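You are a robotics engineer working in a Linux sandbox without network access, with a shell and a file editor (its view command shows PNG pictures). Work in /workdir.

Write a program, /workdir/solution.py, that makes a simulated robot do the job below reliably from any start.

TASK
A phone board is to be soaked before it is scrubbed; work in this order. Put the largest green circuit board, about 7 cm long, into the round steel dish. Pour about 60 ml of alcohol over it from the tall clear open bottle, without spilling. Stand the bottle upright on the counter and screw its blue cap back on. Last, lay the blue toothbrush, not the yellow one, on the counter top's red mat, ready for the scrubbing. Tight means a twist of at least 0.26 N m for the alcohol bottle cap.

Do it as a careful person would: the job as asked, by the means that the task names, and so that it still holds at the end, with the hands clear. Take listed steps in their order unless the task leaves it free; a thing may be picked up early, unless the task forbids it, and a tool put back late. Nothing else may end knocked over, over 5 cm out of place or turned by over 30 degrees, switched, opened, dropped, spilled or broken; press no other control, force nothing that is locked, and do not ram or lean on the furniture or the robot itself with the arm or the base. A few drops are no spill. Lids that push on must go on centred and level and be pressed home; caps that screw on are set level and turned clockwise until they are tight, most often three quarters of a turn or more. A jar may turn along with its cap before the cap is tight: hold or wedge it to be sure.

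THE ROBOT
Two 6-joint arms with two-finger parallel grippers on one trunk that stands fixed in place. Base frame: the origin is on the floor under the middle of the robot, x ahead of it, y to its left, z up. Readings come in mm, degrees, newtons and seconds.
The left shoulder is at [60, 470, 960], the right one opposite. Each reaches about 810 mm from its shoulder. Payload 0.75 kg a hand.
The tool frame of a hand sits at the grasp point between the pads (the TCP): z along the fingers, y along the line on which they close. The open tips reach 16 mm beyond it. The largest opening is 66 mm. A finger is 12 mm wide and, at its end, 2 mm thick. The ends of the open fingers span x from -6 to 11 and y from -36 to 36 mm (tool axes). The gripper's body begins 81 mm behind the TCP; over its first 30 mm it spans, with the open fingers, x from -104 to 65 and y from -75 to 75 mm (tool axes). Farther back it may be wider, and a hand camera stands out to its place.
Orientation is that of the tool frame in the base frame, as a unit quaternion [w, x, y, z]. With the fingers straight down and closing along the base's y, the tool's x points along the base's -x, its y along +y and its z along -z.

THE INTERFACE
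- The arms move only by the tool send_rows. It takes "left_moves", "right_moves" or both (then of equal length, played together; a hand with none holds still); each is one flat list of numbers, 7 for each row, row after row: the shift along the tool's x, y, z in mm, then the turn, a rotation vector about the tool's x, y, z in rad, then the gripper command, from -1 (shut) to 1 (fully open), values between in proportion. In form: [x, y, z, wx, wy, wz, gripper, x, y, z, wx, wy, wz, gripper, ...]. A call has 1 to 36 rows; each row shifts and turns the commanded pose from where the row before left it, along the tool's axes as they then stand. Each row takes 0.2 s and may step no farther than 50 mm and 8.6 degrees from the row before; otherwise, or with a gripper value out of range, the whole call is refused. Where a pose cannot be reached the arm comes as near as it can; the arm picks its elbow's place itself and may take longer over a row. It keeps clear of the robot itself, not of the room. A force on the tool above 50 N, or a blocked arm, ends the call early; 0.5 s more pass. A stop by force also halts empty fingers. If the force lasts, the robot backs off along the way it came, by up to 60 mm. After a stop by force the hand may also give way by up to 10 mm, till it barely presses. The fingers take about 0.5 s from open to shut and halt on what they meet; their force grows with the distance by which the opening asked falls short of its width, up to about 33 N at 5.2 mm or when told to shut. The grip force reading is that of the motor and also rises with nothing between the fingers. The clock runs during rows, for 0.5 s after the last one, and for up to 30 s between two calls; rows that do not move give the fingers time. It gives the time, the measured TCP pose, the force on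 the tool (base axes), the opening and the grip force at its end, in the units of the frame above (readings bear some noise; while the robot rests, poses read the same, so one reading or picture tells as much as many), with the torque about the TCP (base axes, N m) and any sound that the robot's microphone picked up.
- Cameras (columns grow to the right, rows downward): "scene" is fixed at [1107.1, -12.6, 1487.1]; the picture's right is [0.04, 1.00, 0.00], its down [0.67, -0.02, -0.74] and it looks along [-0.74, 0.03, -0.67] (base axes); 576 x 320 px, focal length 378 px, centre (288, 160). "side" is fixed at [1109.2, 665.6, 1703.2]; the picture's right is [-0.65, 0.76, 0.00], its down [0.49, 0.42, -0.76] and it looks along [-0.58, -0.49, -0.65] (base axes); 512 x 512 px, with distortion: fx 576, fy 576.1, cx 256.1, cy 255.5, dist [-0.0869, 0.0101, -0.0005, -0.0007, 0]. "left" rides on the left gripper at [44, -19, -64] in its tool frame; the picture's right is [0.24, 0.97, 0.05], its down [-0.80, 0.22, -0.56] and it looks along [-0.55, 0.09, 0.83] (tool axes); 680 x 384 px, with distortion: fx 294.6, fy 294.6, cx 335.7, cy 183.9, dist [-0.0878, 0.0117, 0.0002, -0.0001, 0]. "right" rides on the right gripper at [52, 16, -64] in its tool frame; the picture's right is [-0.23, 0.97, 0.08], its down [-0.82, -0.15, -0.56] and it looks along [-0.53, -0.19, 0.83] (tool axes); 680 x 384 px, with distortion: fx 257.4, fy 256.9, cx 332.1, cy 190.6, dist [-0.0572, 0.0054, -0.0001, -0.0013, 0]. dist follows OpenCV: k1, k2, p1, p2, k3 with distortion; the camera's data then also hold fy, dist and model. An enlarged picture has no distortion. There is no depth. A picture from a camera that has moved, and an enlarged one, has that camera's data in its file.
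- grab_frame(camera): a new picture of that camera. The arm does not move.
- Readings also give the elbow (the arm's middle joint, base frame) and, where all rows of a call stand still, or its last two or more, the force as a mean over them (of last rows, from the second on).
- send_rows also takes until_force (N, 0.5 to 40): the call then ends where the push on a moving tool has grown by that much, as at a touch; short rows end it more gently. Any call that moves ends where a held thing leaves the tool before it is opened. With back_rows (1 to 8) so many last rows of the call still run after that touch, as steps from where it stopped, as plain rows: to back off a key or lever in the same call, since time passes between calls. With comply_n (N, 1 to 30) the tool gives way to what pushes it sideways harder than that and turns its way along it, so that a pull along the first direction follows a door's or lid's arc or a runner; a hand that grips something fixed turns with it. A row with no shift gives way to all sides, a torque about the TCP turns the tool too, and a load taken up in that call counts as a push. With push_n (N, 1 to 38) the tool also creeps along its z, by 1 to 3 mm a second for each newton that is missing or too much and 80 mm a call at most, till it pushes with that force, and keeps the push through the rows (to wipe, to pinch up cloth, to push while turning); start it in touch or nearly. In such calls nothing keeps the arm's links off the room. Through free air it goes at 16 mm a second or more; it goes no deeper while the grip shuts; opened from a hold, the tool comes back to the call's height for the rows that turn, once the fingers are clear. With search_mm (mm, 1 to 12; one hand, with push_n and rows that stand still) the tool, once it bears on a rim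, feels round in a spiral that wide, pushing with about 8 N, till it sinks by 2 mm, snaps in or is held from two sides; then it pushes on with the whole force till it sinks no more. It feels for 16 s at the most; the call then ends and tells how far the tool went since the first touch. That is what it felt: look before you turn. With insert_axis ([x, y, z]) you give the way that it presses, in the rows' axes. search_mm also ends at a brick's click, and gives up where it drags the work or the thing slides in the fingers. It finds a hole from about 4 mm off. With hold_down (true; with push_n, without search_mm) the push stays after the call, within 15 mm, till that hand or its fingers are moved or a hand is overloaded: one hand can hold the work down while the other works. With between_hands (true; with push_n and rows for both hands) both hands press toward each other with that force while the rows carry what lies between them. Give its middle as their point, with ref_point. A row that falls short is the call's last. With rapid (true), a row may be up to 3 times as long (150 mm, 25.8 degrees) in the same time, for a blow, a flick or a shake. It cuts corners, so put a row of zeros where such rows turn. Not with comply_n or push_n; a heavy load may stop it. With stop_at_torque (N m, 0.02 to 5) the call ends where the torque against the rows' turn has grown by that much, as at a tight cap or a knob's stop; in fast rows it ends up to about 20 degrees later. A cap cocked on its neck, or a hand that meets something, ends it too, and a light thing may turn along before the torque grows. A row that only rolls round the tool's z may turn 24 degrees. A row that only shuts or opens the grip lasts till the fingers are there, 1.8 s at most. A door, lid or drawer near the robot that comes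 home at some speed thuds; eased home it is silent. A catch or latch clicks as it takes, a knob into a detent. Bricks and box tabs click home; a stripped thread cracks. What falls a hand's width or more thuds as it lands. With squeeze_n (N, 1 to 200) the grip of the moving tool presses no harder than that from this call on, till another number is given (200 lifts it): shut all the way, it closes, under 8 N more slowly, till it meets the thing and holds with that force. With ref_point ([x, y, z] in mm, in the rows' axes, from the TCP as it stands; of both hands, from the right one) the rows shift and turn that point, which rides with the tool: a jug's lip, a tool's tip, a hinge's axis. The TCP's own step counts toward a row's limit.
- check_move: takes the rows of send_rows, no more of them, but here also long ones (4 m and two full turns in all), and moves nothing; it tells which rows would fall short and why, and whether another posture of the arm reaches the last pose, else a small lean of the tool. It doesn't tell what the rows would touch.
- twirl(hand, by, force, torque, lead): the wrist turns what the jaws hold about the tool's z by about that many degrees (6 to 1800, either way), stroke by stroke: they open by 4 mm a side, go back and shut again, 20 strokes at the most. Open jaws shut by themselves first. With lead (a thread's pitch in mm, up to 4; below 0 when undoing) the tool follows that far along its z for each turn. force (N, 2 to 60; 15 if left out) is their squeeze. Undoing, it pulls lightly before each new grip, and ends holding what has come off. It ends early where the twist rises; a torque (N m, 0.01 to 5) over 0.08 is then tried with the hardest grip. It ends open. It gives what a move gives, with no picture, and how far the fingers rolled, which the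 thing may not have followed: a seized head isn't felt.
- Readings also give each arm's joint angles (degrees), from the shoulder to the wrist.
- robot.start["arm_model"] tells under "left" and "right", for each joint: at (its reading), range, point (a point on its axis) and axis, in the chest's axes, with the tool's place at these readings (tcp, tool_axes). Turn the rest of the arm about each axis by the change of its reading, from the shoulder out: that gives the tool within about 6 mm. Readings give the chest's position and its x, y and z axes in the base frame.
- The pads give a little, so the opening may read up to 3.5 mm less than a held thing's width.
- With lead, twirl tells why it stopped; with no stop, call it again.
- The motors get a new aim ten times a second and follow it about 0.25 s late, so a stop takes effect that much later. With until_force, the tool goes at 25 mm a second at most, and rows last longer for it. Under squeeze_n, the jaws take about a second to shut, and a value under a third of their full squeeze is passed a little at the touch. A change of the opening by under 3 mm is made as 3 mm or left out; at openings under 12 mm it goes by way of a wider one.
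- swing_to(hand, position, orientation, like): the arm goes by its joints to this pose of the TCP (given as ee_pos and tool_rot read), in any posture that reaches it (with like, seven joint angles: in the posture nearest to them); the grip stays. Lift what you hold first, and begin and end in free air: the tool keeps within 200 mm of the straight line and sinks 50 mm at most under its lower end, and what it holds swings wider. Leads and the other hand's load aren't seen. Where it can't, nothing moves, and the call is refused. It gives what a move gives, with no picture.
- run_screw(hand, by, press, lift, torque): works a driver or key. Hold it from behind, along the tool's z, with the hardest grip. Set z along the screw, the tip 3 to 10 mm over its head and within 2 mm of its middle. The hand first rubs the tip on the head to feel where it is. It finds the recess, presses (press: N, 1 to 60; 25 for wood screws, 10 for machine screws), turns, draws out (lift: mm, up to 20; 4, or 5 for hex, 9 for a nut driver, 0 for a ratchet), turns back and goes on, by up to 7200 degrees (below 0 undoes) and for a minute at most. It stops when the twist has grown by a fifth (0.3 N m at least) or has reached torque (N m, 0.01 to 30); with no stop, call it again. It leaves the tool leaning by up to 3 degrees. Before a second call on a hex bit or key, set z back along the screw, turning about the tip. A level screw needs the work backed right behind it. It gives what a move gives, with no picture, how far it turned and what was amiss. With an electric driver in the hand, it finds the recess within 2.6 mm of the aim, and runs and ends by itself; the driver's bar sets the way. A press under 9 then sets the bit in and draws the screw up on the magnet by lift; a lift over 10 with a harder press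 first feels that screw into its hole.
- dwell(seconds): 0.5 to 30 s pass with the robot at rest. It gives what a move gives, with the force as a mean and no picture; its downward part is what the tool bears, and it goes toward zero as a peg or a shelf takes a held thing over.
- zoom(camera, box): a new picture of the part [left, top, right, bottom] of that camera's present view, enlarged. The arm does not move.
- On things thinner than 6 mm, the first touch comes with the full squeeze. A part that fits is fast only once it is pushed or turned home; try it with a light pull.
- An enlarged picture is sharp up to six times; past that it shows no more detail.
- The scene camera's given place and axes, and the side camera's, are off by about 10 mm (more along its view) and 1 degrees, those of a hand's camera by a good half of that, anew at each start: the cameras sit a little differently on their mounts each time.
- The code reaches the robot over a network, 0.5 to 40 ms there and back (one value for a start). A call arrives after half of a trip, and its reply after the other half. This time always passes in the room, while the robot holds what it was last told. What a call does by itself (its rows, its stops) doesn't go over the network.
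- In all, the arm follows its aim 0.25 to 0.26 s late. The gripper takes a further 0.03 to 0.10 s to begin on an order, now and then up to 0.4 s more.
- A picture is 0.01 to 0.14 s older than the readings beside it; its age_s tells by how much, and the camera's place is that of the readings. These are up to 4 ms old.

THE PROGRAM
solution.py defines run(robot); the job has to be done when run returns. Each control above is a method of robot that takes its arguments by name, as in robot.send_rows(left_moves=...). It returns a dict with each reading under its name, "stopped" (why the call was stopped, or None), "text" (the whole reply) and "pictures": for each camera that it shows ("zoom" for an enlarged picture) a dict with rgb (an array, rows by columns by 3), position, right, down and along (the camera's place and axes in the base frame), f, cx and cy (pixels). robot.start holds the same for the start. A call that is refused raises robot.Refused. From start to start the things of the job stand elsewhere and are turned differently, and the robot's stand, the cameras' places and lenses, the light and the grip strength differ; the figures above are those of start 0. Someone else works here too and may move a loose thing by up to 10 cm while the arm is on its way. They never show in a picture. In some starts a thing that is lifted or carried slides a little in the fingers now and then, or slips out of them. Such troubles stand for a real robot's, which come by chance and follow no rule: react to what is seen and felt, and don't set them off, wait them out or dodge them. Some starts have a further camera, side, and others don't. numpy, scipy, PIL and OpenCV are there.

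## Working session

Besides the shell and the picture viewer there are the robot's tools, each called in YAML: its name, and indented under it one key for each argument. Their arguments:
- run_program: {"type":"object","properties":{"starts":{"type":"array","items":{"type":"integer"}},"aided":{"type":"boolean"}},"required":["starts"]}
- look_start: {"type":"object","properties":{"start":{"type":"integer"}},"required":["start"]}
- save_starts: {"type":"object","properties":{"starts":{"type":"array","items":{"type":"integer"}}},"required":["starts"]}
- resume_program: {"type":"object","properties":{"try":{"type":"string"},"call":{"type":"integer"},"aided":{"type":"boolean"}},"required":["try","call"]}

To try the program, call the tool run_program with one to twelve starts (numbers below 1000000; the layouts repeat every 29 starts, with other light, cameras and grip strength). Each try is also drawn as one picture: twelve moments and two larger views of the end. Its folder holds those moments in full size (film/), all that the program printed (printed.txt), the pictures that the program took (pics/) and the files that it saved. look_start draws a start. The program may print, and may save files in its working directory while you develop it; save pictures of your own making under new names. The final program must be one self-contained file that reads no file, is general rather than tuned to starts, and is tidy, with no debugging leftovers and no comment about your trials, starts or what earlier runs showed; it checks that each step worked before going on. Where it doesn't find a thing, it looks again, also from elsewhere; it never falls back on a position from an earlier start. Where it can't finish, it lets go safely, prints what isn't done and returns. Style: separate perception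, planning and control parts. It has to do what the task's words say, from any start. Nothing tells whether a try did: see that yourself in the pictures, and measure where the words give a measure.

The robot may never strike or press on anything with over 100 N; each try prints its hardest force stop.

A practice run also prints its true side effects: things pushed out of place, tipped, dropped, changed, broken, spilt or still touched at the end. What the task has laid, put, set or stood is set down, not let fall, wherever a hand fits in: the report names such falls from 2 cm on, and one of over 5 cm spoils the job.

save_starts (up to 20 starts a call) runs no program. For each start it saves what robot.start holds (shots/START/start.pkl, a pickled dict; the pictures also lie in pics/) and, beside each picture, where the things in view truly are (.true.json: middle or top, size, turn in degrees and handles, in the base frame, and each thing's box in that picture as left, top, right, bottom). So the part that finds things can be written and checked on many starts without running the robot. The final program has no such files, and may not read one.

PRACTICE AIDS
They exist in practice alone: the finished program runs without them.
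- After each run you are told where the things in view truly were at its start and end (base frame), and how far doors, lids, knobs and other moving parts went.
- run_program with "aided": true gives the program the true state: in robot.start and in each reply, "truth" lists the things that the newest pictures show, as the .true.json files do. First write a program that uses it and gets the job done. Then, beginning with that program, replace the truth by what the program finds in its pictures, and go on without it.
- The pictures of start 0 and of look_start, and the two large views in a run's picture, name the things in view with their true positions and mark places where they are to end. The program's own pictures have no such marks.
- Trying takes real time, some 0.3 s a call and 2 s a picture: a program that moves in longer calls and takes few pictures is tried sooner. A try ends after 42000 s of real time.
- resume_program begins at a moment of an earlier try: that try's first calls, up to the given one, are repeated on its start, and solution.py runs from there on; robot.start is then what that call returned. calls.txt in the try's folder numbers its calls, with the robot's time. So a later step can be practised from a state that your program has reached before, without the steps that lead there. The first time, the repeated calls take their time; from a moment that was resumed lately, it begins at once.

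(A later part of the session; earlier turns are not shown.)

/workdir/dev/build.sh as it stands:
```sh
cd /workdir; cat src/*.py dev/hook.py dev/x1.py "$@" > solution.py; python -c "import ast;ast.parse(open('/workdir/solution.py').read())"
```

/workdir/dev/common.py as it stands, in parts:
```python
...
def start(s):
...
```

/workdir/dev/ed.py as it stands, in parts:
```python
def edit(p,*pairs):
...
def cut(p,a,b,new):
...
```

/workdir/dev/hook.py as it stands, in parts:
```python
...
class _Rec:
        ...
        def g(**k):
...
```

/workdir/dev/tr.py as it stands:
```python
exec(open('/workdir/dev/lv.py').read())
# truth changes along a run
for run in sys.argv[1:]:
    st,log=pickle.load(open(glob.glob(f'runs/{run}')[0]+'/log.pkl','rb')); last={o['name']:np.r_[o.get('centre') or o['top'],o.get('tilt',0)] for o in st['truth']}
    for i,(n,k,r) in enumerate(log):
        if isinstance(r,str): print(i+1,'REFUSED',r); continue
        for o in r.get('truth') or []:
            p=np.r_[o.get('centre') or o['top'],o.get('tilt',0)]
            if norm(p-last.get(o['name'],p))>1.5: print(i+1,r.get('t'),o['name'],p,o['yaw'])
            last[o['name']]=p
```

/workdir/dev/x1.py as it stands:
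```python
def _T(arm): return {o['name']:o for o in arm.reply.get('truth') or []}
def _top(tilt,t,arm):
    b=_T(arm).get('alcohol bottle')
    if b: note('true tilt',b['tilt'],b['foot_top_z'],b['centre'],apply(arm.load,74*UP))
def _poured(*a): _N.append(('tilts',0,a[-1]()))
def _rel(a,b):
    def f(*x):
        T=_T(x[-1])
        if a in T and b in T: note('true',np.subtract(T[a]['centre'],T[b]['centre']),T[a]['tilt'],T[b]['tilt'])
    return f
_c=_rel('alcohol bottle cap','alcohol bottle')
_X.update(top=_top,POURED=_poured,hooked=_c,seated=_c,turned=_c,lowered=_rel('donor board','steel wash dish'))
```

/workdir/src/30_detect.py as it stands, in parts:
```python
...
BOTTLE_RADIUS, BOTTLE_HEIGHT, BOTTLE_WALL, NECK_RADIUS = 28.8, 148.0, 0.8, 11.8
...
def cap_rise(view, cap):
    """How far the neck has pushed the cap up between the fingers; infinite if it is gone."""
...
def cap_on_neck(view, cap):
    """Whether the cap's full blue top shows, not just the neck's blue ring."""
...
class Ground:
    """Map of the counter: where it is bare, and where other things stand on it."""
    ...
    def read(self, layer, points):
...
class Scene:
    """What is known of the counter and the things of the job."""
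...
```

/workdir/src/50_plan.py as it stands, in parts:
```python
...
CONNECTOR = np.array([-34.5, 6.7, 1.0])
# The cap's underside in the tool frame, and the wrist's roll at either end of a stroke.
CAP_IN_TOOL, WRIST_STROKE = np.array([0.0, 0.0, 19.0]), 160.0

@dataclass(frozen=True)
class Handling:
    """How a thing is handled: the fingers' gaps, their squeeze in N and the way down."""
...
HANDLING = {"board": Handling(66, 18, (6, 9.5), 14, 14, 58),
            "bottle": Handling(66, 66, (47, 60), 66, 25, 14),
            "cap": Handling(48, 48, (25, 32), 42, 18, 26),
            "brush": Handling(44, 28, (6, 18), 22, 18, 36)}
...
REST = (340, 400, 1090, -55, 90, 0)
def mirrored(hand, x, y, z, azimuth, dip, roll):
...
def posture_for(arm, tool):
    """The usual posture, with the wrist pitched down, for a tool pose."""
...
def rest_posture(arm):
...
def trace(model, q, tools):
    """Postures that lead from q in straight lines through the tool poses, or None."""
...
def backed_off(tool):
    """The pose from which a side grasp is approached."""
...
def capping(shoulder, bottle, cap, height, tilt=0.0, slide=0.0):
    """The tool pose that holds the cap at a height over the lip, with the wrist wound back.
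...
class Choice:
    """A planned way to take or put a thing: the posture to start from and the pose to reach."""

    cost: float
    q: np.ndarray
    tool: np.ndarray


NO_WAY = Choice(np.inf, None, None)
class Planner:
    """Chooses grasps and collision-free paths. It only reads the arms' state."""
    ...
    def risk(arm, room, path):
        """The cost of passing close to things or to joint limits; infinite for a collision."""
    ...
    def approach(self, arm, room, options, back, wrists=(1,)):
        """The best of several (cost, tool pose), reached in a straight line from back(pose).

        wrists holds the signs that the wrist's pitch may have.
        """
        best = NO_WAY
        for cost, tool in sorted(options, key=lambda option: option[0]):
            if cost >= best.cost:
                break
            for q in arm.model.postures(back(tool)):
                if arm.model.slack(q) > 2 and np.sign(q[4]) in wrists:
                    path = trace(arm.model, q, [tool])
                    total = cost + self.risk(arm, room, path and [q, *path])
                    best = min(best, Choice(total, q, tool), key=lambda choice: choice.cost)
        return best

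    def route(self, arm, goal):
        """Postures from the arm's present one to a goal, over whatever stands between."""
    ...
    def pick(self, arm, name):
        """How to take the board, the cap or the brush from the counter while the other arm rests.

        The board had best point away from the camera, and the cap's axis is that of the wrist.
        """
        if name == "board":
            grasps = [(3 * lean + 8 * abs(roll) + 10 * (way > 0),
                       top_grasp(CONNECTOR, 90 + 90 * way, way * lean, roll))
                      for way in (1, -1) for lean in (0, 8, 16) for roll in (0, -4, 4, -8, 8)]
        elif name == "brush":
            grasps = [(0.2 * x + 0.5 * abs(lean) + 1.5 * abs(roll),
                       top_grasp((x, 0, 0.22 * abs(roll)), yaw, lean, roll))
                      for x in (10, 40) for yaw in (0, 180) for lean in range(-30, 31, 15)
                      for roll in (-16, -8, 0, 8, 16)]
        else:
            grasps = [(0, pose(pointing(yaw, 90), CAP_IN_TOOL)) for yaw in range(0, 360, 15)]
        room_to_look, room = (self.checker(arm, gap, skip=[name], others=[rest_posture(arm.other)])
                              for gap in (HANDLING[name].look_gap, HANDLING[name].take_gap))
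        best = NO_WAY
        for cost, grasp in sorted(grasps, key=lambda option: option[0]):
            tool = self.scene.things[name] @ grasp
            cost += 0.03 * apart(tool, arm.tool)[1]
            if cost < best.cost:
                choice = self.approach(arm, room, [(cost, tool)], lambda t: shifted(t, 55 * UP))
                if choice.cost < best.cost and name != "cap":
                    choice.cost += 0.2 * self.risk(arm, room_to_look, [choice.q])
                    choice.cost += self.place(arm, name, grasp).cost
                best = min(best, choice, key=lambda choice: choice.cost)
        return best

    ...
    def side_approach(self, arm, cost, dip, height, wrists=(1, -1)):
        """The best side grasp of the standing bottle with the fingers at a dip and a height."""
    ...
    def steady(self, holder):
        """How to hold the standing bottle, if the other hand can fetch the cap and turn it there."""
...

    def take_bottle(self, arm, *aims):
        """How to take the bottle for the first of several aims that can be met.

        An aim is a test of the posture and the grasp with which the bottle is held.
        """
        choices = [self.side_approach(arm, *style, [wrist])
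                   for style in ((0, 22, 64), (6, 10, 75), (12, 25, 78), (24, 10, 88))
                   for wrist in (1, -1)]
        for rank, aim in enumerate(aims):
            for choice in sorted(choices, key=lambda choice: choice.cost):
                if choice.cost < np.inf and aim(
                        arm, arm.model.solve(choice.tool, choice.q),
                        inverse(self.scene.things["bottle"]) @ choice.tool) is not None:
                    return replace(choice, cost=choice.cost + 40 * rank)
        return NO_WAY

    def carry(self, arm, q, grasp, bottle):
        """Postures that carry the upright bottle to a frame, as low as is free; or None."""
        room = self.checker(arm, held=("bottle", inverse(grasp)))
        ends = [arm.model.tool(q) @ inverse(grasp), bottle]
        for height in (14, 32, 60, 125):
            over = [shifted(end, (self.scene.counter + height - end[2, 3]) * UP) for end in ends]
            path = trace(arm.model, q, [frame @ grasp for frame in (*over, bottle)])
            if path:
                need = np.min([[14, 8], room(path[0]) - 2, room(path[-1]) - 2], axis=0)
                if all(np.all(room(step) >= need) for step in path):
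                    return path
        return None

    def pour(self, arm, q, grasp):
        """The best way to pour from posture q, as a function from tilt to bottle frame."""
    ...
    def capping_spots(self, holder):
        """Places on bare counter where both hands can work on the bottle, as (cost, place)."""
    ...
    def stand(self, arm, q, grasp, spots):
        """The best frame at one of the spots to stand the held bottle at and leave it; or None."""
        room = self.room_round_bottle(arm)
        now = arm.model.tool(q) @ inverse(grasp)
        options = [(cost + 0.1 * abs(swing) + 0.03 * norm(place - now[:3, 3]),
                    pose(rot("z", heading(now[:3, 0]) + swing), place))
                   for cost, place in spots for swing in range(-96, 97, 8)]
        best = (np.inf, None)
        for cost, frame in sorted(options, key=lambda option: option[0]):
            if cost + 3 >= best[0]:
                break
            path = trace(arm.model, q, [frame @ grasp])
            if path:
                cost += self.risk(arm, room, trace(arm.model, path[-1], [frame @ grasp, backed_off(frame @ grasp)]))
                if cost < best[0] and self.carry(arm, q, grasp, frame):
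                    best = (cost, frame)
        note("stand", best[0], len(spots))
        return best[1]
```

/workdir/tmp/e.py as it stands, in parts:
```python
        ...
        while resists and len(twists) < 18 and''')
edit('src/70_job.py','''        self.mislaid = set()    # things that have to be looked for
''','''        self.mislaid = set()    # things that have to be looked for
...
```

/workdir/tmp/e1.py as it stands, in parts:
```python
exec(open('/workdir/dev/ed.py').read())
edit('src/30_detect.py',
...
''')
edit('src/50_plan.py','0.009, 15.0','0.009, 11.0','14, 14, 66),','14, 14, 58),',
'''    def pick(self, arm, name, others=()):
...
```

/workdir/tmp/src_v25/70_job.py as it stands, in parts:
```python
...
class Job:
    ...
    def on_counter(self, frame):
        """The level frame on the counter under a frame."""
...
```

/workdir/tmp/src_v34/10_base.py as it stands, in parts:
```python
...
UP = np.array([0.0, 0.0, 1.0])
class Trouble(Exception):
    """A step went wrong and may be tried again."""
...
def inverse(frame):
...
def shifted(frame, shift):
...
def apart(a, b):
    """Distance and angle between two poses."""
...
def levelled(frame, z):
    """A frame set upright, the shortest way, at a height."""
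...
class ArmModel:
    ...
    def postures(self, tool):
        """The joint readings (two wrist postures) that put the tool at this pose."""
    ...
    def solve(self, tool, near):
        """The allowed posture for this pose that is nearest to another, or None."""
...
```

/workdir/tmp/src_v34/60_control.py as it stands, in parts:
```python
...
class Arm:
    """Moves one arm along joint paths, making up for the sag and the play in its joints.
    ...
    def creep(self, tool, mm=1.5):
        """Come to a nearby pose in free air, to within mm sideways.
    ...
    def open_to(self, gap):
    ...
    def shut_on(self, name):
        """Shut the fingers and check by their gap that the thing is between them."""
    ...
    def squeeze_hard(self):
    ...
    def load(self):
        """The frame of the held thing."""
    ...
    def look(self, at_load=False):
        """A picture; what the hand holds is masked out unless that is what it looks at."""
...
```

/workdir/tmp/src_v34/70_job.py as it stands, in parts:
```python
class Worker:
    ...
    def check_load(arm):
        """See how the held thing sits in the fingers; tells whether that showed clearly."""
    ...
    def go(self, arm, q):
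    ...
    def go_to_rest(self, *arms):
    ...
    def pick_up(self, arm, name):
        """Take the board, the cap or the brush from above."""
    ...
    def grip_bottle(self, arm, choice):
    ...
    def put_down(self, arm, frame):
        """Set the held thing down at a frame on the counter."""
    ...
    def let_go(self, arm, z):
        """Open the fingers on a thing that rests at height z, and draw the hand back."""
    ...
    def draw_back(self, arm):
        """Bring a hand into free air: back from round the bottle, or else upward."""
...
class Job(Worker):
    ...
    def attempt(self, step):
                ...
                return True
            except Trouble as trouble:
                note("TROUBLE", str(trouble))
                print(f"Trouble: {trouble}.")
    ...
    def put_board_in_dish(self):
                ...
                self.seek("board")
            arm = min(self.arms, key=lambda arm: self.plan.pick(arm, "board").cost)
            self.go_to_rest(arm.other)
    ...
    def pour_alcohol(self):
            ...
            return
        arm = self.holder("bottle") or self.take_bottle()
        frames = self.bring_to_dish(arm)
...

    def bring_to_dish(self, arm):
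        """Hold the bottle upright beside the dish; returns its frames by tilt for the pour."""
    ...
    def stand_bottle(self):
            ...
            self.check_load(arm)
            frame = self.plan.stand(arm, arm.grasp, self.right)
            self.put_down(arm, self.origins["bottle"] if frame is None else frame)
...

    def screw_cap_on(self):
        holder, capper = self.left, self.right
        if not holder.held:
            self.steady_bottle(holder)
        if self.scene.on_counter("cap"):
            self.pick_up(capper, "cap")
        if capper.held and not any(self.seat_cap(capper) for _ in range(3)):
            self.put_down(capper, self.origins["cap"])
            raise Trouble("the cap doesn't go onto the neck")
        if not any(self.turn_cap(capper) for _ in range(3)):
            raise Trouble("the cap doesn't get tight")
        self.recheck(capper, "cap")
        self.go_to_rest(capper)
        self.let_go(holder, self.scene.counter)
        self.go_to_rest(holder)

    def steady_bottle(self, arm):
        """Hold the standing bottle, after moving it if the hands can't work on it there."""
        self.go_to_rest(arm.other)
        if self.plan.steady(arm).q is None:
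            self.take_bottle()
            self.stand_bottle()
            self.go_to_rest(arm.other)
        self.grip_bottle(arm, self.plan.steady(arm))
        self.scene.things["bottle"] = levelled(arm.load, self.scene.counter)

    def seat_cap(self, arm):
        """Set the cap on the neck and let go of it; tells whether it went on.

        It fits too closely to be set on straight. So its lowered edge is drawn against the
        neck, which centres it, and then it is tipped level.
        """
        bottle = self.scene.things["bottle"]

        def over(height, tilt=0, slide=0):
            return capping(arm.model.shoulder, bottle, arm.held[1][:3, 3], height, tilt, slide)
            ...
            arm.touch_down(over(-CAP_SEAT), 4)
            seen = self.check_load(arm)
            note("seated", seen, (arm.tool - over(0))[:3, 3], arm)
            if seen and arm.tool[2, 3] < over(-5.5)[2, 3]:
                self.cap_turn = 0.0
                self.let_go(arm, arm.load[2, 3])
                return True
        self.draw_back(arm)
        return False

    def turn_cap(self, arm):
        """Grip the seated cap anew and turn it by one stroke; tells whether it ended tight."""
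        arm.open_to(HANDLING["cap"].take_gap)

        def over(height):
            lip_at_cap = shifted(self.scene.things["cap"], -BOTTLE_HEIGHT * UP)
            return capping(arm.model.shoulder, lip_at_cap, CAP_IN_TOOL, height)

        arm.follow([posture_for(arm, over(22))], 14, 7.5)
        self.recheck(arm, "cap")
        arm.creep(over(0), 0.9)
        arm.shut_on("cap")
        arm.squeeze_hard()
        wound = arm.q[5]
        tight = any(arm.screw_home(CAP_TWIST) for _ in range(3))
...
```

```bash
cd /workdir && cat > tmp/e2.py <<'EOF'
exec(open('/workdir/dev/ed.py').read())
cut('src/50_plan.py','    def take_bottle','    def carry','''    def take_bottle(self, arm, spots, to_pour):
        """How to take the bottle so as to stand it at one of the spots, after a pour or at once.

        A grasp that pours but then reaches no spot will do at a pinch.
        """
        best = NO_WAY
        for choice in sorted(self.side_approach(arm, *style, [wrist])
                             for style in BOTTLE_GRASPS for wrist in (1, -1)):
            if choice >= best:
                break
            q = arm.model.solve(choice.tool, choice.q)
            grasp = inverse(self.scene.things["bottle"]) @ choice.tool
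            if to_pour:
                frames = self.pour(arm, q, grasp)
                if frames is None:
                    continue
                q = self.carry(arm, q, grasp, frames(0))[-1]
            if self.stand(arm, q, grasp, spots) is None:
                choice.cost += 40 if to_pour else np.inf
            best = min(best, choice)
        return best

''')
edit('src/50_plan.py',
'''@dataclass
class Choice:''','''@dataclass(order=True)
class Choice:''',
'''    q: np.ndarray
    tool: np.ndarray
''','''    q: np.ndarray = field(compare=False)
    tool: np.ndarray = field(compare=False)
''',
'min(best, Choice(total, q, tool), key=lambda choice: choice.cost)','min(best, Choice(total, q, tool))',
'min(best, choice, key=lambda choice: choice.cost)','min(best, choice)',
'''# The cap's underside in the tool''','''# Side grasps of the bottle, as (cost, the fingers' dip, their height).
BOTTLE_GRASPS = [(0, 22, 64), (6, 10, 75), (12, 25, 78), (24, 10, 88)]
# The cap's underside in the tool''',
'''            path = trace(arm.model, q, [frame @ grasp])
            if path:
                cost += self.risk(arm, room, trace(arm.model, path[-1], [frame @ grasp, backed_off(frame @ grasp)]))
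''','''            tool = frame @ grasp
            path = trace(arm.model, q, [tool])
            if path:
                cost += self.risk(arm, room, trace(arm.model, path[-1], [tool, backed_off(tool)]))
''')
cut('src/70_job.py','    def take_bottle','    def bring_to_dish','''    def take_bottle(self, to_pour):
        self.go_to_rest(*self.arms)
        spots = self.plan.capping_spots(self.left)
        choices = {self.right: self.plan.take_bottle(self.right, spots, to_pour)}
        if choices[self.right].cost > 20:
            choices[self.left] = self.plan.take_bottle(self.left, spots, to_pour)
        arm = min(choices, key=choices.get)
        self.grip_bottle(arm, choices[arm])
        return arm

''')
edit('src/70_job.py','self.holder("bottle") or self.take_bottle()','self.holder("bottle") or self.take_bottle(to_pour=True)',
'self.plan.stand(arm, arm.grasp, self.right)','self.plan.stand(arm, arm.goal, arm.grasp, self.plan.capping_spots(self.left))',
'self.plan.pick(arm, "board").cost)','self.plan.pick(arm, "board"))',
'''            except Trouble as trouble:
                note("TROUBLE", str(trouble))''','''            except (Trouble, ValueError, cv2.error) as trouble:
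                note("TROUBLE", str(trouble), type(trouble).__name__)''')
cut('src/70_job.py','    def screw_cap_on','    def seat_cap','''    def screw_cap_on(self):
        holder, capper = self.left, self.right
        if self.scene.on_counter("cap") or not holder.held:
            self.make_room_for_capping(holder, capper)
            if self.scene.on_counter("cap"):
                self.pick_up(capper, "cap")
                self.go_to_rest(capper)
            self.grip_bottle(holder, self.plan.steady(holder))
            self.scene.things["bottle"] = levelled(holder.load, self.scene.counter)
        if capper.held and not any(self.seat_cap(capper) for _ in range(3)):
            self.put_down(capper, self.origins["cap"])
            raise Trouble("the cap doesn't go onto the neck")
        if not any(self.turn_cap(capper) for _ in range(3)):
            raise Trouble("the cap doesn't get tight")
        self.leave_bottle(holder)

    def leave_bottle(self, holder):
        self.go_to_rest(holder.other)
        if holder.held:
            self.let_go(holder, self.scene.counter)
        self.go_to_rest(holder)

    def make_room_for_capping(self, holder, capper):
        """Draw both hands back, and move the bottle if they can't work on it where it stands."""
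        if "bottle" not in self.scene.things:
            self.stand_bottle()
        self.leave_bottle(holder)
        if self.plan.steady(holder) == NO_WAY:
            if capper.held:
                self.put_down(capper, self.origins["cap"])
            self.take_bottle(to_pour=False)
            self.stand_bottle()
            self.go_to_rest(*self.arms)

''')
edit('src/70_job.py','''        if capper.held and not any(self.seat_cap(capper) for _ in range(3)):
''','''        if capper.held and not any(self.seat_cap(capper) for _ in range(3)):
            self.leave_bottle(holder)
''',
'''        if self.scene.on_counter("cap") or not holder.held:
''','''        if self.scene.on_counter("cap") or not (holder.held and self.scene.on_counter("bottle")):
''',
'''        if "bottle" not in self.scene.things:
            self.stand_bottle()''','''        if not self.scene.on_counter("bottle"):
            self.stand_bottle()''',
'''            seen = self.check_load(arm)
            note("seated", seen, (arm.tool - over(0))[:3, 3], arm)
            if seen and arm.tool[2, 3] < over(-5.5)[2, 3]:
                self.cap_turn = 0.0
                self.let_go(arm, arm.load[2, 3])
                return True
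''','''            note("seated", (arm.tool - over(0))[:3, 3], arm)
            if arm.tool[2, 3] + cap_rise(arm.look(at_load=True), arm.load) < over(-5)[2, 3]:
                self.scene.things["cap"], self.cap_turn = levelled(arm.load, arm.load[2, 3]), 0.0
                arm.open_to(HANDLING["cap"].free_gap)
                return True
''')
cut('src/70_job.py','    def turn_cap','        wound = arm.q[5]','''    def turn_cap(self, arm):
        """Grip the seated cap anew and turn it by one stroke; tells whether it ended tight."""
        lip_at_cap = shifted(self.scene.things["cap"], -BOTTLE_HEIGHT * UP)
        tool = capping(arm.model.shoulder, lip_at_cap, CAP_IN_TOOL, 0)
        note("regrip", (arm.tool - tool)[:3, 3], apart(arm.tool, tool)[1], arm)
        if max(apart(arm.tool, tool)) > 3:
            arm.open_to(HANDLING["cap"].take_gap)
            self.go(arm, posture_for(arm, shifted(tool, 30 * UP)))
            arm.creep(tool)
        arm.shut_on("cap")
        arm.squeeze_hard()
''')
edit('src/70_job.py','''        arm.open_to(HANDLING["cap"].take_gap)
        self.draw_back(arm)
        return tight
''','''        arm.open_to(HANDLING["cap"].take_gap)
        self.draw_back(arm)
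        self.check_cap(arm)
        return tight

    def check_cap(self, arm):
        cap = self.scene.things["cap"]
        if not cap_on_neck(arm.look(), cap):
            self.scene.things["cap"] = levelled(cap, self.scene.counter)
            self.mislaid.add("cap")
            raise Trouble("the cap isn't on the bottle")
''','''            arm.creep(tool)
        arm.shut_on("cap")''','''            self.check_cap(arm)
            arm.creep(tool)
        arm.shut_on("cap")''')
EOF
python tmp/e2.py
cat > dev/p10.py <<'EOF'
exec(open('/workdir/dev/lv.py').read())
import time
class Fake:
    def __init__(s,st): s.start=st
def setup(r):
    st=pickle.load(open(f'shots/{r}/start.pkl','rb')); z,th,g=pickle.load(open(f'tmp/syn{r}.pkl','rb')); G=Ground.__new__(Ground); G.__dict__=g
    L,R=Arm(Fake(st),'left'),Arm(Fake(st),'right'); L.other=R; R.other=L
    for a in (L,R): a.q=a.goal=a.model.postures(mirrored(a.hand,*REST))[0]
    S=Scene(z,G,th); return L,R,S,Planner(S)
def T(n,f):
    t=time.time(); x=f(); c=getattr(x,"cost",x is not None); t=time.time()-t; print("" if c is True else f"{n}:{c:.0f} ",f"({n} {t:.0f}s) " if t>3 else "",end="",sep=""); return x
LS=[0]
def note(*a):
    if a[0]=='stand': LS[0]=a[1]
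def bottlejob(L,R,S,P):
    sp=T('spots',lambda:P.capping_spots(L)); print(len(sp),'%.0f'%min([c for c,_ in sp]+[999]),end=' ')
    for to_pour in (True,False):
        A=R; c=T('take',lambda:P.take_bottle(R,sp,to_pour))
        if c.cost>20:
            d=T('takeL',lambda:P.take_bottle(L,sp,to_pour))
            if d.cost<c.cost: c=d; A=L
        if c.q is None: print('FAIL',end=' '); return
        T('rt',lambda:P.route(A,c.q)); b=S.things.pop('bottle'); g=inverse(b)@c.tool; A.q=A.goal=trace(A.model,c.q,[c.tool])[-1]
        if to_pour:
            f=T('pour',lambda:P.pour(A,A.q,g)); A.q=A.goal=P.carry(A,A.q,g,f(0))[-1]; print(int(A.q[4]),int(g[2,3]),end=' ')
        p=T('stand',lambda:P.stand(A,A.q,g,sp)); A.q=A.goal=rest_posture(A); S.things['bottle']=b if p is None else p
        if p is not None: print('%.0f'%LS[0],p[:2,3].round(),end=' '); return
if __name__=='__main__':
  for r in sys.argv[1:]:
    L,R,S,P=setup(r); print(r,end=' ')
    c=T('board',lambda:P.pick(L,'board')); T('rt',lambda:P.route(L,c.q)); S.things.pop('board')
    bottlejob(L,R,S,P)
    T('cap',lambda:P.pick(R,'cap')); S.things.pop('cap'); c=T('brush',lambda:P.pick(R,'brush')); print(flush=True)
EOF
export OMP_NUM_THREADS=1; (python dev/p10.py $(seq 0 14) > tmp/a.txt 2>&1 &  python dev/p10.py $(seq 15 28) > tmp/b.txt 2>&1; wait); cat tmp/a.txt tmp/b.txt
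```

```text
0 board:41 10 37 take:0 31 62 39 [406. -44.] cap:0 brush:57 
1 board:22 16 0 take:0 48 62 6 [322. -72.] cap:0 brush:35 
2 board:6 16 18 take:0 55 62 23 [364. -44.] cap:0 brush:37 
3 board:5 (spots 3s) 16 55 take:0 46 62 57 [392. -16.] cap:5 brush:40 
4 board:6 16 11 take:0 39 62 13 [364. -72.] cap:0 brush:35 
5 board:12 16 2 take:0 41 62 6 [ 406. -142.] cap:0 brush:44 
6 board:2 16 36 take:0 54 62 40 [420. -44.] cap:0 brush:25 
7 board:1 16 9 take:inf takeL:0 66 62 19 [322. -58.] cap:0 brush:15 
8 board:1 16 34 take:47 (take 3s) takeL:0 56 62 51 [420. -44.] cap:0 brush:51 
9 board:5 16 1 take:0 46 62 30 [ 392. -100.] cap:0 brush:16 
10 board:5 16 30 take:0 34 62 45 [392. -30.] cap:1 brush:30 
11 board:11 16 6 take:0 45 62 30 [ 406. -114.] cap:0 brush:24 
12 board:5 13 52 take:0 52 62 55 [462. -86.] cap:1 brush:44 
13 board:32 16 34 take:0 52 62 47 [ 378. -226.] cap:0 brush:42 
14 board:5 16 8 take:0 24 62 37 [392. -72.] cap:1 brush:18 
15 board:2 4 76 take:0 51 62 82 [ 490. -114.] cap:4 brush:22 
16 board:1 16 35 take:1 28 62 40 [350.  -2.] cap:0 brush:26 
17 board:0 16 3 take:0 42 62 20 [ 406. -100.] cap:1 brush:11 
18 board:3 16 18 take:0 62 62 37 [420. -72.] cap:0 brush:44 
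19 board:4 16 6 take:0 37 62 9 [336. -58.] cap:0 brush:15 
20 board:1 16 19 take:inf takeL:0 62 62 38 [ 364. -198.] cap:0 brush:61 
21 board:5 16 4 take:0 42 62 9 [322. -72.] cap:0 brush:11 
22 board:3 16 6 take:4 37 62 11 [350. -72.] cap:0 brush:11 
23 board:1 16 5 take:0 37 62 9 [336. -72.] cap:0 brush:9 
24 board:6 16 1 take:0 29 62 8 [350. -86.] cap:0 brush:9 
25 board:3 16 3 take:0 42 62 8 [ 364. -100.] cap:0 brush:20 
26 board:24 16 35 take:0 52 62 37 [420. -58.] cap:1 brush:28 
27 board:2 16 23 take:0 52 62 57 [ 448. -100.] cap:1 brush:15 
28 board:5 16 11 take:2 60 62 12 [ 322. -128.] cap:0 brush:3 
```

```bash
cd /workdir && sed -i 's/hooked=_c,/hooked=_c,regrip=_c,/' dev/x1.py && sh dev/build.sh && cat dev/l1.py
```

```text
exec(open('/workdir/dev/lv.py').read())
ims=[]
def note(tag,*a):
    if tag!='wall': return
    print(name,np.array(a[:-1]),end=' '); logs,ins,fall,tint,sc=a[-1]()
    im=np.clip(np.exp(logs-np.median(logs[200:300],axis=(0,1)))*120,0,255); im[~ins]*=.4
    g=lambda x:np.dstack([np.clip(128+128*x,0,255)*ins]*3)
    parts=[im]+([g(fall/.2),g(tint/.04)] if FULL else [])+[np.zeros((len(sc),40,3))]
    for r,s in enumerate(sc): parts[-1][r,:int(max(s,0)*25)]=255
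    im=np.hstack(parts).astype(np.uint8); im[sc.argmax(),90:110]=(255,0,0); im=im[::-1].copy(); cv2.putText(im,f'{name} {a[2]:.1f}',(2,374),0,.45,(255,255,0)); ims.append(im)
FULL=int(sys.argv[1])
for a in sys.argv[2:]:
    for d in sorted(glob.glob('runs/'+a)):
        if d.endswith('007_start22'): L=[(k,v,v.d['B']) for k,v in enumerate(loadviews(d[5:])) if v.name=='level'][::2]
        else: L=[(n[2].n,n[2],n[3]) for n in notes(d[5:])[0] if n[0]=='level']
        for k,v,B in L: name=f'{d[14:]}:{k}'; print(volume_seen(v,B,0,250))
show(ims,3 if FULL else 8)
```

run_program:
  starts: [8,0,1,13]
  aided: true

```text
start 8: the program ran to its end; ended at 549 s after 303 calls; force stops 0; side effects: none; picture: runs/035_start8/film.png
truly, at the start (base frame, mm): donor board middle [410.0, 356.0, 779.0], turned -93.0 degrees; steel wash dish middle [403.0, 128.0, 798.0], turned 18.0 degrees; alcohol bottle middle [496.0, -17.0, 851.0], turned 29.0 degrees; repair counter top [702.0, 158.0, 777.0], turned 92.0 degrees; old toothbrush middle [509.0, -216.0, 784.0], turned 80.0 degrees; red heat mat top [645.0, -88.0, 779.0], turned 96.0 degrees; alcohol bottle cap middle [439.0, -161.0, 785.0], turned 32.0 degrees; dispenser dish middle [689.0, -321.0, 875.0], slid to -0.0 (shut 0.0, open 5.0); black glue tube middle [622.0, 108.0, 784.0], turned -88.0 degrees; black glue cap middle [621.0, 153.0, 790.0], turned -88.0 degrees; toothbrush middle [706.0, -83.0, 786.0], turned 97.0 degrees
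truly, at the end (base frame, mm): donor board middle [398.0, 124.0, 783.0], turned -89.0 degrees; steel wash dish middle [403.0, 128.0, 798.0], turned 18.0 degrees; alcohol bottle middle [404.0, -47.0, 851.0], turned 109.0 degrees; repair counter top [702.0, 158.0, 777.0], turned 92.0 degrees; old toothbrush middle [645.0, -87.0, 786.0], turned -84.0 degrees; red heat mat top [644.0, -88.0, 779.0], turned 96.0 degrees; alcohol bottle cap middle [404.0, -47.0, 921.0], turned -87.0 degrees; cell charger plug middle [650.0, 414.0, 810.0], turned 92.0 degrees; screen warmer plug middle [652.0, 325.0, 810.0], turned 92.0 degrees; UV lamp plug middle [647.0, 502.0, 810.0], turned 92.0 degrees; dispenser dish middle [689.0, -321.0, 875.0], slid to -0.0 (shut 0.0, open 5.0); hot-air station plug middle [679.0, -403.0, 810.0], turned 92.0 degrees; sponge middle [645.0, -508.0, 793.0]
truly, parts that move: dispenser dish slides from 0 (shut) to 5 (open) mm: -0 at the start, -0 to -0 on the way, -0 at the end
Trouble: the left hand missed the board.
Trouble: the board isn't where it was.
Trouble: the right arm doesn't reach.
Trouble: the right arm doesn't reach.
Trouble: the bottle has to be taken anew to reach the dish.
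Poured 59 ml.
Done.

start 0: the program ran to its end; ended at 471 s after 263 calls; force stops 0; side effects: none; picture: runs/035_start0/film.png
truly, at the start (base frame, mm): donor board middle [444.0, 333.0, 784.0], turned -119.0 degrees; steel wash dish middle [511.0, -4.0, 803.0], turned 31.0 degrees; alcohol bottle middle [395.0, -82.0, 856.0], turned 21.0 degrees; repair counter top [699.0, 156.0, 782.0], turned 94.0 degrees; old toothbrush middle [413.0, -293.0, 789.0], turned -108.0 degrees; red heat mat top [659.0, -93.0, 784.0], turned 96.0 degrees; alcohol bottle cap middle [436.0, -152.0, 790.0], turned 58.0 degrees; dispenser dish middle [697.0, -317.0, 881.0], slid to -0.0 (shut 0.0, open 5.0)
truly, at the end (base frame, mm): donor board middle [508.0, 5.0, 788.0], turned 151.0 degrees; steel wash dish middle [509.0, -3.0, 803.0], turned 31.0 degrees; alcohol bottle middle [412.0, -43.0, 856.0], turned 8.0 degrees; repair counter top [699.0, 156.0, 782.0], turned 94.0 degrees; old toothbrush middle [660.0, -94.0, 791.0], turned -84.0 degrees; red heat mat top [657.0, -93.0, 784.0], turned 96.0 degrees; earpiece drawer middle [646.0, 592.0, 946.0], slid to -0.0 (shut 0.0, open 90.0); cell charger plug middle [638.0, 411.0, 815.0], turned 94.0 degrees; alcohol bottle cap middle [412.0, -43.0, 926.0], turned -59.0 degrees; UV lamp plug middle [633.0, 498.0, 815.0], turned 94.0 degrees; screen warmer plug middle [644.0, 322.0, 815.0], turned 94.0 degrees; motor drawer middle [646.0, 592.0, 897.0], slid to 0.0 (shut 0.0, open 90.0); dispenser dish middle [697.0, -317.0, 881.0], slid to -0.0 (shut 0.0, open 5.0); ringer drawer middle [640.0, 673.0, 946.0], slid to 0.0 (shut 0.0, open 90.0); shield drawer middle [646.0, 592.0, 848.0], slid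 to 0.0 (shut 0.0, open 90.0); hot-air station plug middle [696.0, -405.0, 815.0], turned 94.0 degrees
truly, parts that move: dispenser dish slides from 0 (shut) to 5 (open) mm: -0 at the start, -0 to -0 on the way, -0 at the end; earpiece drawer slides from 0 (shut) to 90 (open) mm: -0 at the start, -0 to -0 on the way, -0 at the end; motor drawer slides from 0 (shut) to 90 (open) mm: 0 at the start, 0 to 0 on the way, 0 at the end; ringer drawer slides from 0 (shut) to 90 (open) mm: 0 at the start, 0 to 0 on the way, 0 at the end; shield drawer slides from 0 (shut) to 90 (open) mm: 0 at the start, 0 to 0 on the way, 0 at the end; sim tray drawer slides from 0 (shut) to 90 (open) mm: 0 at the start, 0 to 0 on the way, 0 at the end
Trouble: the left hand missed the board.
Poured 55 ml.
Trouble: the right arm stopped: stopped in row 7 (right hand): the held thing left the tool; the commanded pose is now the measured one.
Done.

start 1: the program ran to its end; ended at 398 s after 213 calls; force stops 0; side effects: none; picture: runs/035_start1/film.png
truly, at the start (base frame, mm): donor board middle [438.0, 235.0, 785.0], turned 117.0 degrees; steel wash dish middle [388.0, 133.0, 804.0], turned 37.0 degrees; alcohol bottle middle [375.0, -55.0, 857.0], turned 100.0 degrees; repair counter top [637.0, 100.0, 783.0], turned 85.0 degrees; old toothbrush middle [435.0, -432.0, 790.0], turned -89.0 degrees; red heat mat top [553.0, -133.0, 785.0], turned 86.0 degrees; alcohol bottle cap middle [333.0, -186.0, 791.0], turned 134.0 degrees; black glue cap middle [556.0, 103.0, 795.0], turned -95.0 degrees; black glue tube middle [552.0, 60.0, 790.0], turned -95.0 degrees; clear glue cap middle [590.0, 100.0, 795.0], turned -95.0 degrees; hex screwdriver middle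 [632.0, 73.0, 834.0], turned 85.0 degrees; clear glue tube middle [587.0, 57.0, 790.0], turned -95.0 degrees; tripoint screwdriver middle [633.0, 54.0, 834.0], turned 85.0 degrees; star screwdriver middle [631.0, 33.0, 834.0], turned 85.0 degrees; screen warmer plug middle [608.0, 272.0, 816.0], turned 85.0 degrees; cross screwdriver middle [626.0, 9.0, 834.0], turned 85.0 degrees
truly, at the end (base frame, mm): donor board middle [392.0, 137.0, 789.0], turned 119.0 degrees; steel wash dish middle [388.0, 133.0, 804.0], turned 37.0 degrees; alcohol bottle middle [324.0, -74.0, 857.0], turned 112.0 degrees; repair counter top [637.0, 100.0, 783.0], turned 85.0 degrees; old toothbrush middle [550.0, -129.0, 792.0], turned 85.0 degrees; red heat mat top [553.0, -133.0, 785.0], turned 86.0 degrees; dispenser dish middle [562.0, -358.0, 881.0], slid to -0.0 (shut 0.0, open 5.0); hot-air station plug middle [547.0, -454.0, 816.0], turned 85.0 degrees; alcohol dispenser middle [562.0, -358.0, 828.0], turned 112.0 degrees; sponge middle [500.0, -547.0, 799.0]; alcohol bottle cap middle [324.0, -74.0, 926.0], turned 21.0 degrees; cell charger plug middle [616.0, 361.0, 816.0], turned 85.0 degrees; UV lamp plug middle [624.0, 449.0, 816.0], turned 85.0 degrees; screen warmer plug middle [608.0, 272.0, 816.0], turned 85.0 degrees; flux tub lid middle [605.0, -294.0, 813.0], turned 97.0 degrees; flux tub middle [605.0, -294.0, 799.0], turned 97.0 degrees
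truly, parts that move: dispenser dish slides from 0 (shut) to 5 (open) mm: -0 at the start, -0 to -0 on the way, -0 at the end
Poured 58 ml.
Done.

start 13: the program ran to its end; ended at 439 s after 232 calls; force stops 0; side effects: none; picture: runs/035_start13/film.png
truly, at the start (base frame, mm): donor board middle [291.0, 327.0, 788.0], turned 96.0 degrees; steel wash dish middle [388.0, 32.0, 807.0], turned -44.0 degrees; alcohol bottle middle [462.0, -105.0, 860.0], turned 128.0 degrees; repair counter top [628.0, 185.0, 786.0], turned 96.0 degrees; old toothbrush middle [522.0, -336.0, 793.0], turned -78.0 degrees; red heat mat top [594.0, -62.0, 788.0], turned 101.0 degrees; alcohol bottle cap middle [397.0, -138.0, 794.0], turned 73.0 degrees; black glue tube middle [552.0, 130.0, 793.0], turned -84.0 degrees; black glue cap middle [547.0, 173.0, 799.0], turned -84.0 degrees; dispenser dish middle [646.0, -288.0, 885.0], slid to -0.0 (shut 0.0, open 5.0); cross screwdriver middle [635.0, 91.0, 844.0], turned 96.0 degrees; star screwdriver middle [635.0, 117.0, 844.0], turned 96.0 degrees; hex screwdriver middle [628.0, 161.0, 844.0], turned 96.0 degrees; tripoint screwdriver middle [633.0, 141.0, 844.0], turned 96.0 degrees; clear glue tube middle [587.0, 134.0, 793.0], turned -84.0 degrees; clear glue cap middle [582.0, 177.0, 799.0], turned -84.0 degrees
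truly, at the end (base frame, mm): donor board middle [394.0, 35.0, 792.0], turned 98.0 degrees; steel wash dish middle [388.0, 32.0, 807.0], turned -44.0 degrees; alcohol bottle middle [367.0, -217.0, 860.0], turned 44.0 degrees; repair counter top [628.0, 185.0, 786.0], turned 96.0 degrees; old toothbrush middle [593.0, -66.0, 795.0], turned 101.0 degrees; red heat mat top [593.0, -62.0, 788.0], turned 101.0 degrees; alcohol bottle cap middle [367.0, -217.0, 930.0], turned -51.0 degrees; earpiece drawer middle [557.0, 619.0, 950.0], slid to -0.0 (shut 0.0, open 90.0); cell charger plug middle [557.0, 437.0, 819.0], turned 96.0 degrees; screen warmer plug middle [566.0, 349.0, 819.0], turned 96.0 degrees; UV lamp plug middle [548.0, 525.0, 819.0], turned 96.0 degrees; motor drawer middle [557.0, 619.0, 901.0], slid to 0.0 (shut 0.0, open 90.0); dispenser dish middle [646.0, -288.0, 885.0], slid to -0.0 (shut 0.0, open 5.0); sponge middle [591.0, -470.0, 803.0]; shield drawer middle [557.0, 619.0, 852.0], slid to 0.0 (shut 0.0, open 90.0); hot-air station plug middle [648.0, -376.0, 819.0], turned 96.0 degrees
truly, parts that move: dispenser dish slides from 0 (shut) to 5 (open) mm: -0 at the start, -0 to -0 on the way, -0 at the end; earpiece drawer slides from 0 (shut) to 90 (open) mm: -0 at the start, -0 to -0 on the way, -0 at the end; motor drawer slides from 0 (shut) to 90 (open) mm: 0 at the start, 0 to 0 on the way, 0 at the end; shield drawer slides from 0 (shut) to 90 (open) mm: 0 at the start, 0 to 0 on the way, 0 at the end; sprung contact pins slides from 0 (shut) to 3 (open) mm: -0 at the start, -0 to -0 on the way, -0 at the end; sim tray drawer slides from 0 (shut) to 90 (open) mm: 0 at the start, 0 to 0 on the way, 0 at the end; usb drawer slides from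 0 (shut) to 90 (open) mm: 0 at the start, 0 to 0 on the way, 0 at the end
Poured 68 ml.
Done.
```

```bash
cd /workdir && sed -n '/step put_board/,/step screw/p' runs/035_start8/notes.txt | cut -c1-150; python dev/tr.py 035_start8 | head -40
```

```text
52 92.0 step put_board_in_dish 
55 118.7 confirm board 0.24 0.95 [-0.7  1.2  1.2] 3.81 V55
60 127.3 creep 0 [ 0.3 -0.3  0.7] 0.24
61 128.9 touch 0 [ 0.3  0.1 -0. ] 6.20
62 130.2 touch 2 [-0.   0.6 -1.8] 8.20
63 131.6 touch 4 [ 0.3  0.6 -1.8] 12.40
64 132.9 touch 6 [ 0.5  0.6 -1.9] 17.30
66 135.9 hold board 0.00
66 135.9 TROUBLE the left hand missed the board Trouble
73 145.4 confirm board -0.19 0.00 [-11.   9.   0.] 177.81 V73
73 145.4 TROUBLE the board isn't where it was Trouble
81 159.1 locate board 2 0.86 1.00 [425.3 443.2 777. ] -96.00
84 166.4 confirm board 0.28 0.94 [0.1 1.2 1.1] 4.36 V84
91 179.9 creep 1 [0.6 0.3 0.1] 0.20
92 181.5 touch 0 [0.5 0.3 0.3] 7.00
93 182.8 touch 2 [ 0.8  0.5 -0.9] 7.40
94 184.1 touch 4 [ 1.4  0.5 -0.9] 12.20
96 187.0 hold board 7.80
99 193.8 confirm dish inf 1.00 [-0.2  0.2  0. ] 0.00 V99
102 198.4 creep 0 [ 0.  -0.1  1. ] 0.24
103 198.4 confirm dish inf 1.00 [-0.1  0.1  0. ] 0.00 V103
104 201.4 lowered [0.6 0.1 0.6] 16.05 
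104 201.4 true [-5. -5. -5.] 16 0
109 208.1 confirm dish inf 1.00 [ 0.4 -0.3  0. ] 0.00 V109
109 208.1 in dish V109
109 208.1 share edge 0.79 V109
109 208.1 step pour_alcohol 
110 210.9 stand inf 15
110 210.9 stand 36.87 15
112 218.1 confirm bottle inf 0.95 [-0.3  0.   0.6] 0.00 V112
114 219.9 confirm bottle inf 0.94 [-0.5 -0.  -0.2] 0.00 V114
117 224.6 creep 0 [-0.3  0.5  0. ] 0.33
118 226.5 hold bottle 52.40
119 226.5 fingers bottle 0.88 [0.5 0.6 0. ] [-0.   0.5  0.1] V119
121 231.9 fingers bottle 0.93 [-0.2 -0.3  0.2] [-0.  -0.1 -0. ] V121
124 237.5 level V124 [483.2  83.4 790.3]
124 237.5 wall 0.93 86.20 165.51 1.24 0.99 
126 240.5 fingers bottle 0.90 [ 0.4 -0.1 -0. ] [-0.   0.2  0.1] V126
127 240.5 confirm dish inf 1.00 [-0.7  0.5  0. ] 0.00 V127
129 244.5 fingers bottle 0.86 [-0.4 -0.3  0.2] [ 0.  -0.2 -0.2] V129
131 246.3 confirm dish inf 1.00 [-0.2 -0.1  0. ] 0.00 V131
133 251.3 fingers bottle 0.93 [ 0.2  0.4 -0.3] [-0.   0.1  0.1] V133
133 251.3 TROUBLE the right arm doesn't reach Trouble
137 258.5 fingers bottle 0.95 [-0.1 -0.1  0. ] [-0. -0.  0.] V137
139 260.4 fingers bottle 0.93 [-0.1  0.1  0.1] [ 0.   0.  -0.1] V139
143 268.9 fingers bottle 0.90 [0.1 0.1 0.3] [-0.  0.  0.] V143
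144 268.9 confirm dish inf 1.00 [ 0.1 -0.1  0. ] 0.00 V144
146 273.0 fingers bottle 0.87 [-0.5 -0.2  0.3] [ 0.  -0.2 -0.1] V146
147 273.0 confirm dish inf 1.00 [-0.3 -0.1  0. ] 0.00 V147
149 278.4 fingers bottle 0.95 [ 0.5  0.1 -0.5] [-0.   0.2  0.1] V149
149 278.4 TROUBLE the right arm doesn't reach Trouble
153 285.6 fingers bottle 0.94 [-0.   0.1  0. ] [0. 0. 0.] V153
154 285.6 fingers bottle 0.93 [-0. -0.  0.] [ 0. -0.  0.] V154
154 285.6 stand 39.23 15
156 291.5 fingers bottle 0.90 [0.1 0.2 0.2] [ 0. -0. -0.] V156
160 297.8 creep 0 [ 0.1  0.1 -0.7] 0.36
161 299.3 touch 0 [ 0.4 -0.4  0.9] 7.20
162 300.7 touch 2 [0.8 0.4 1. ] 9.00
166 305.6 confirm bottle inf 0.97 [-0.2 -0.3  0.5] 0.00 V166
166 305.6 TROUBLE the bottle has to be taken anew to reach the dish Trouble
170 316.7 stand 36.14 15
172 322.6 confirm bottle inf 0.97 [ 0.8  0.  -0. ] 0.00 V172
174 324.4 confirm bottle inf 0.97 [0.  0.1 0.1] 0.00 V174
177 329.0 creep 0 [-0.9 -0.   0.3] 0.22
178 330.9 hold bottle 54.10
179 330.9 fingers bottle 0.95 [ 0.2 -0.5 -0.3] [ 0.   0.2 -0.1] V179
181 335.1 fingers bottle 0.96 [ 0.2  0.  -0. ] [-0.  -0.2  0. ] V181
185 343.6 fingers bottle 0.93 [-0.2  0.   0.2] [-0.  -0.1  0. ] V185
187 345.3 confirm dish inf 1.00 [0.5 0.1 0. ] 0.00 V187
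189 348.9 fingers bottle 0.92 [ 0.2 -0.2 -0.1] [ 0.  -0.2 -0. ] V189
190 348.9 confirm dish inf 1.00 [-0.  -0.2  0. ] 0.00 V190
191 355.9 top 89.03 88.98 
191 355.9 true tilt 89 [810.0, 889.0] [465.0, 66.0, 850.0] [465.1  69.4 849.6]
194 365.8 fingers bottle 0.96 [ 0.   0.3 -0.3] [-0.   0.1  0. ] V194
195 365.8 level V195 [469.   64.9 791.8]
195 365.8 wall 0.92 86.20 106.89 1.45 1.20 
195 365.8 POURED 165.51 106.07 106.89 88.98 11.00 
195 365.8 step stand_bottle 
197 370.2 fingers bottle 0.96 [ 0. -0. -0.] [-0.  0.  0.] V197
197 370.2 stand 38.21 15
199 374.9 fingers bottle 0.92 [-0.  -0.2  0.2] [ 0. -0. -0.] V199
203 381.1 creep 0 [1.  0.7 1.8] 0.32
204 382.6 touch 0 [-0.5  0.2  0.5] 6.10
205 384.0 touch 2 [0.2 0.5 0.3] 7.90
209 389.0 confirm bottle inf 0.97 [-0.   0.   0.2] 0.00 V209
209 389.0 step screw_cap_on 
57 122.8 donor board [429. 439. 779.   0.] -92.0
97 188.9 donor board [430. 439. 803.   0.] -90.0
98 193.8 donor board [399. 122. 852.  16.] -88.0
100 195.3 donor board [397. 121. 844.  16.] -89.0
101 196.9 donor board [397. 123. 838.  16.] -89.0
102 198.4 donor board [398. 123. 835.  16.] -89.0
104 201.4 donor board [398. 123. 793.  16.] -89.0
105 202.7 donor board [398. 124. 783.   0.] -89.0
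118 226.5 alcohol bottle [496. -15. 851.   0.] 30.0
120 231.9 alcohol bottle [485.  81. 867.   1.] 97.0
122 233.6 alcohol bottle [484.  80. 865.   0.] 97.0
125 240.5 alcohol bottle [480.  84. 868.  30.] 94.0
128 244.5 alcohol bottle [480.  86. 847.  75.] 71.0
132 251.3 alcohol bottle [484.  81. 866.   1.] 97.0
142 268.9 alcohol bottle [479.  84. 870.  30.] 93.0
145 273.0 alcohol bottle [479.  85. 845.  75.] 71.0
148 278.4 alcohol bottle [484.  81. 866.   0.] 97.0
155 291.5 alcohol bottle [404. -46. 866.   1.] 97.0
158 294.8 alcohol bottle [396. -43. 863.   1.] 98.0
159 296.3 alcohol bottle [401. -45. 859.   1.] 97.0
160 297.8 alcohol bottle [405. -47. 858.   0.] 97.0
161 299.3 alcohol bottle [405. -50. 852.   2.] 96.0
164 302.9 alcohol bottle [405. -47. 851.   0.] 95.0
180 335.1 alcohol bottle [467.  62. 864.   0.] 110.0
184 343.6 alcohol bottle [466.  66. 872.  30.] 106.0
188 348.9 alcohol bottle [465.  65. 844.  75.] 74.0
191 355.9 alcohol bottle [465.  66. 850.  89.] 46.0
192 360.9 alcohol bottle [465.  66. 846.  74.] 75.0
193 365.8 alcohol bottle [468.  61. 866.   0.] 110.0
198 374.9 alcohol bottle [405. -46. 866.   0.] 110.0
201 378.1 alcohol bottle [404. -42. 864.   1.] 110.0
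202 379.6 alcohol bottle [404. -44. 861.   1.] 110.0
203 381.1 alcohol bottle [405. -46. 859.   0.] 110.0
204 382.6 alcohol bottle [404. -47. 851.   0.] 110.0
220 408.1 alcohol bottle cap [ 440. -162.  810.    0.] 32.0
221 412.6 alcohol bottle cap [ 335. -402. 1080.    0.] 28.0
230 431.9 alcohol bottle cap [404. -46. 958.   0.] -176.0
233 434.4 alcohol bottle cap [400. -42. 955.   0.] -176.0
234 436.0 alcohol bottle cap [403. -45. 946.   0.] -176.0
235 437.5 alcohol bottle cap [405. -48. 946.   0.] -176.0
```

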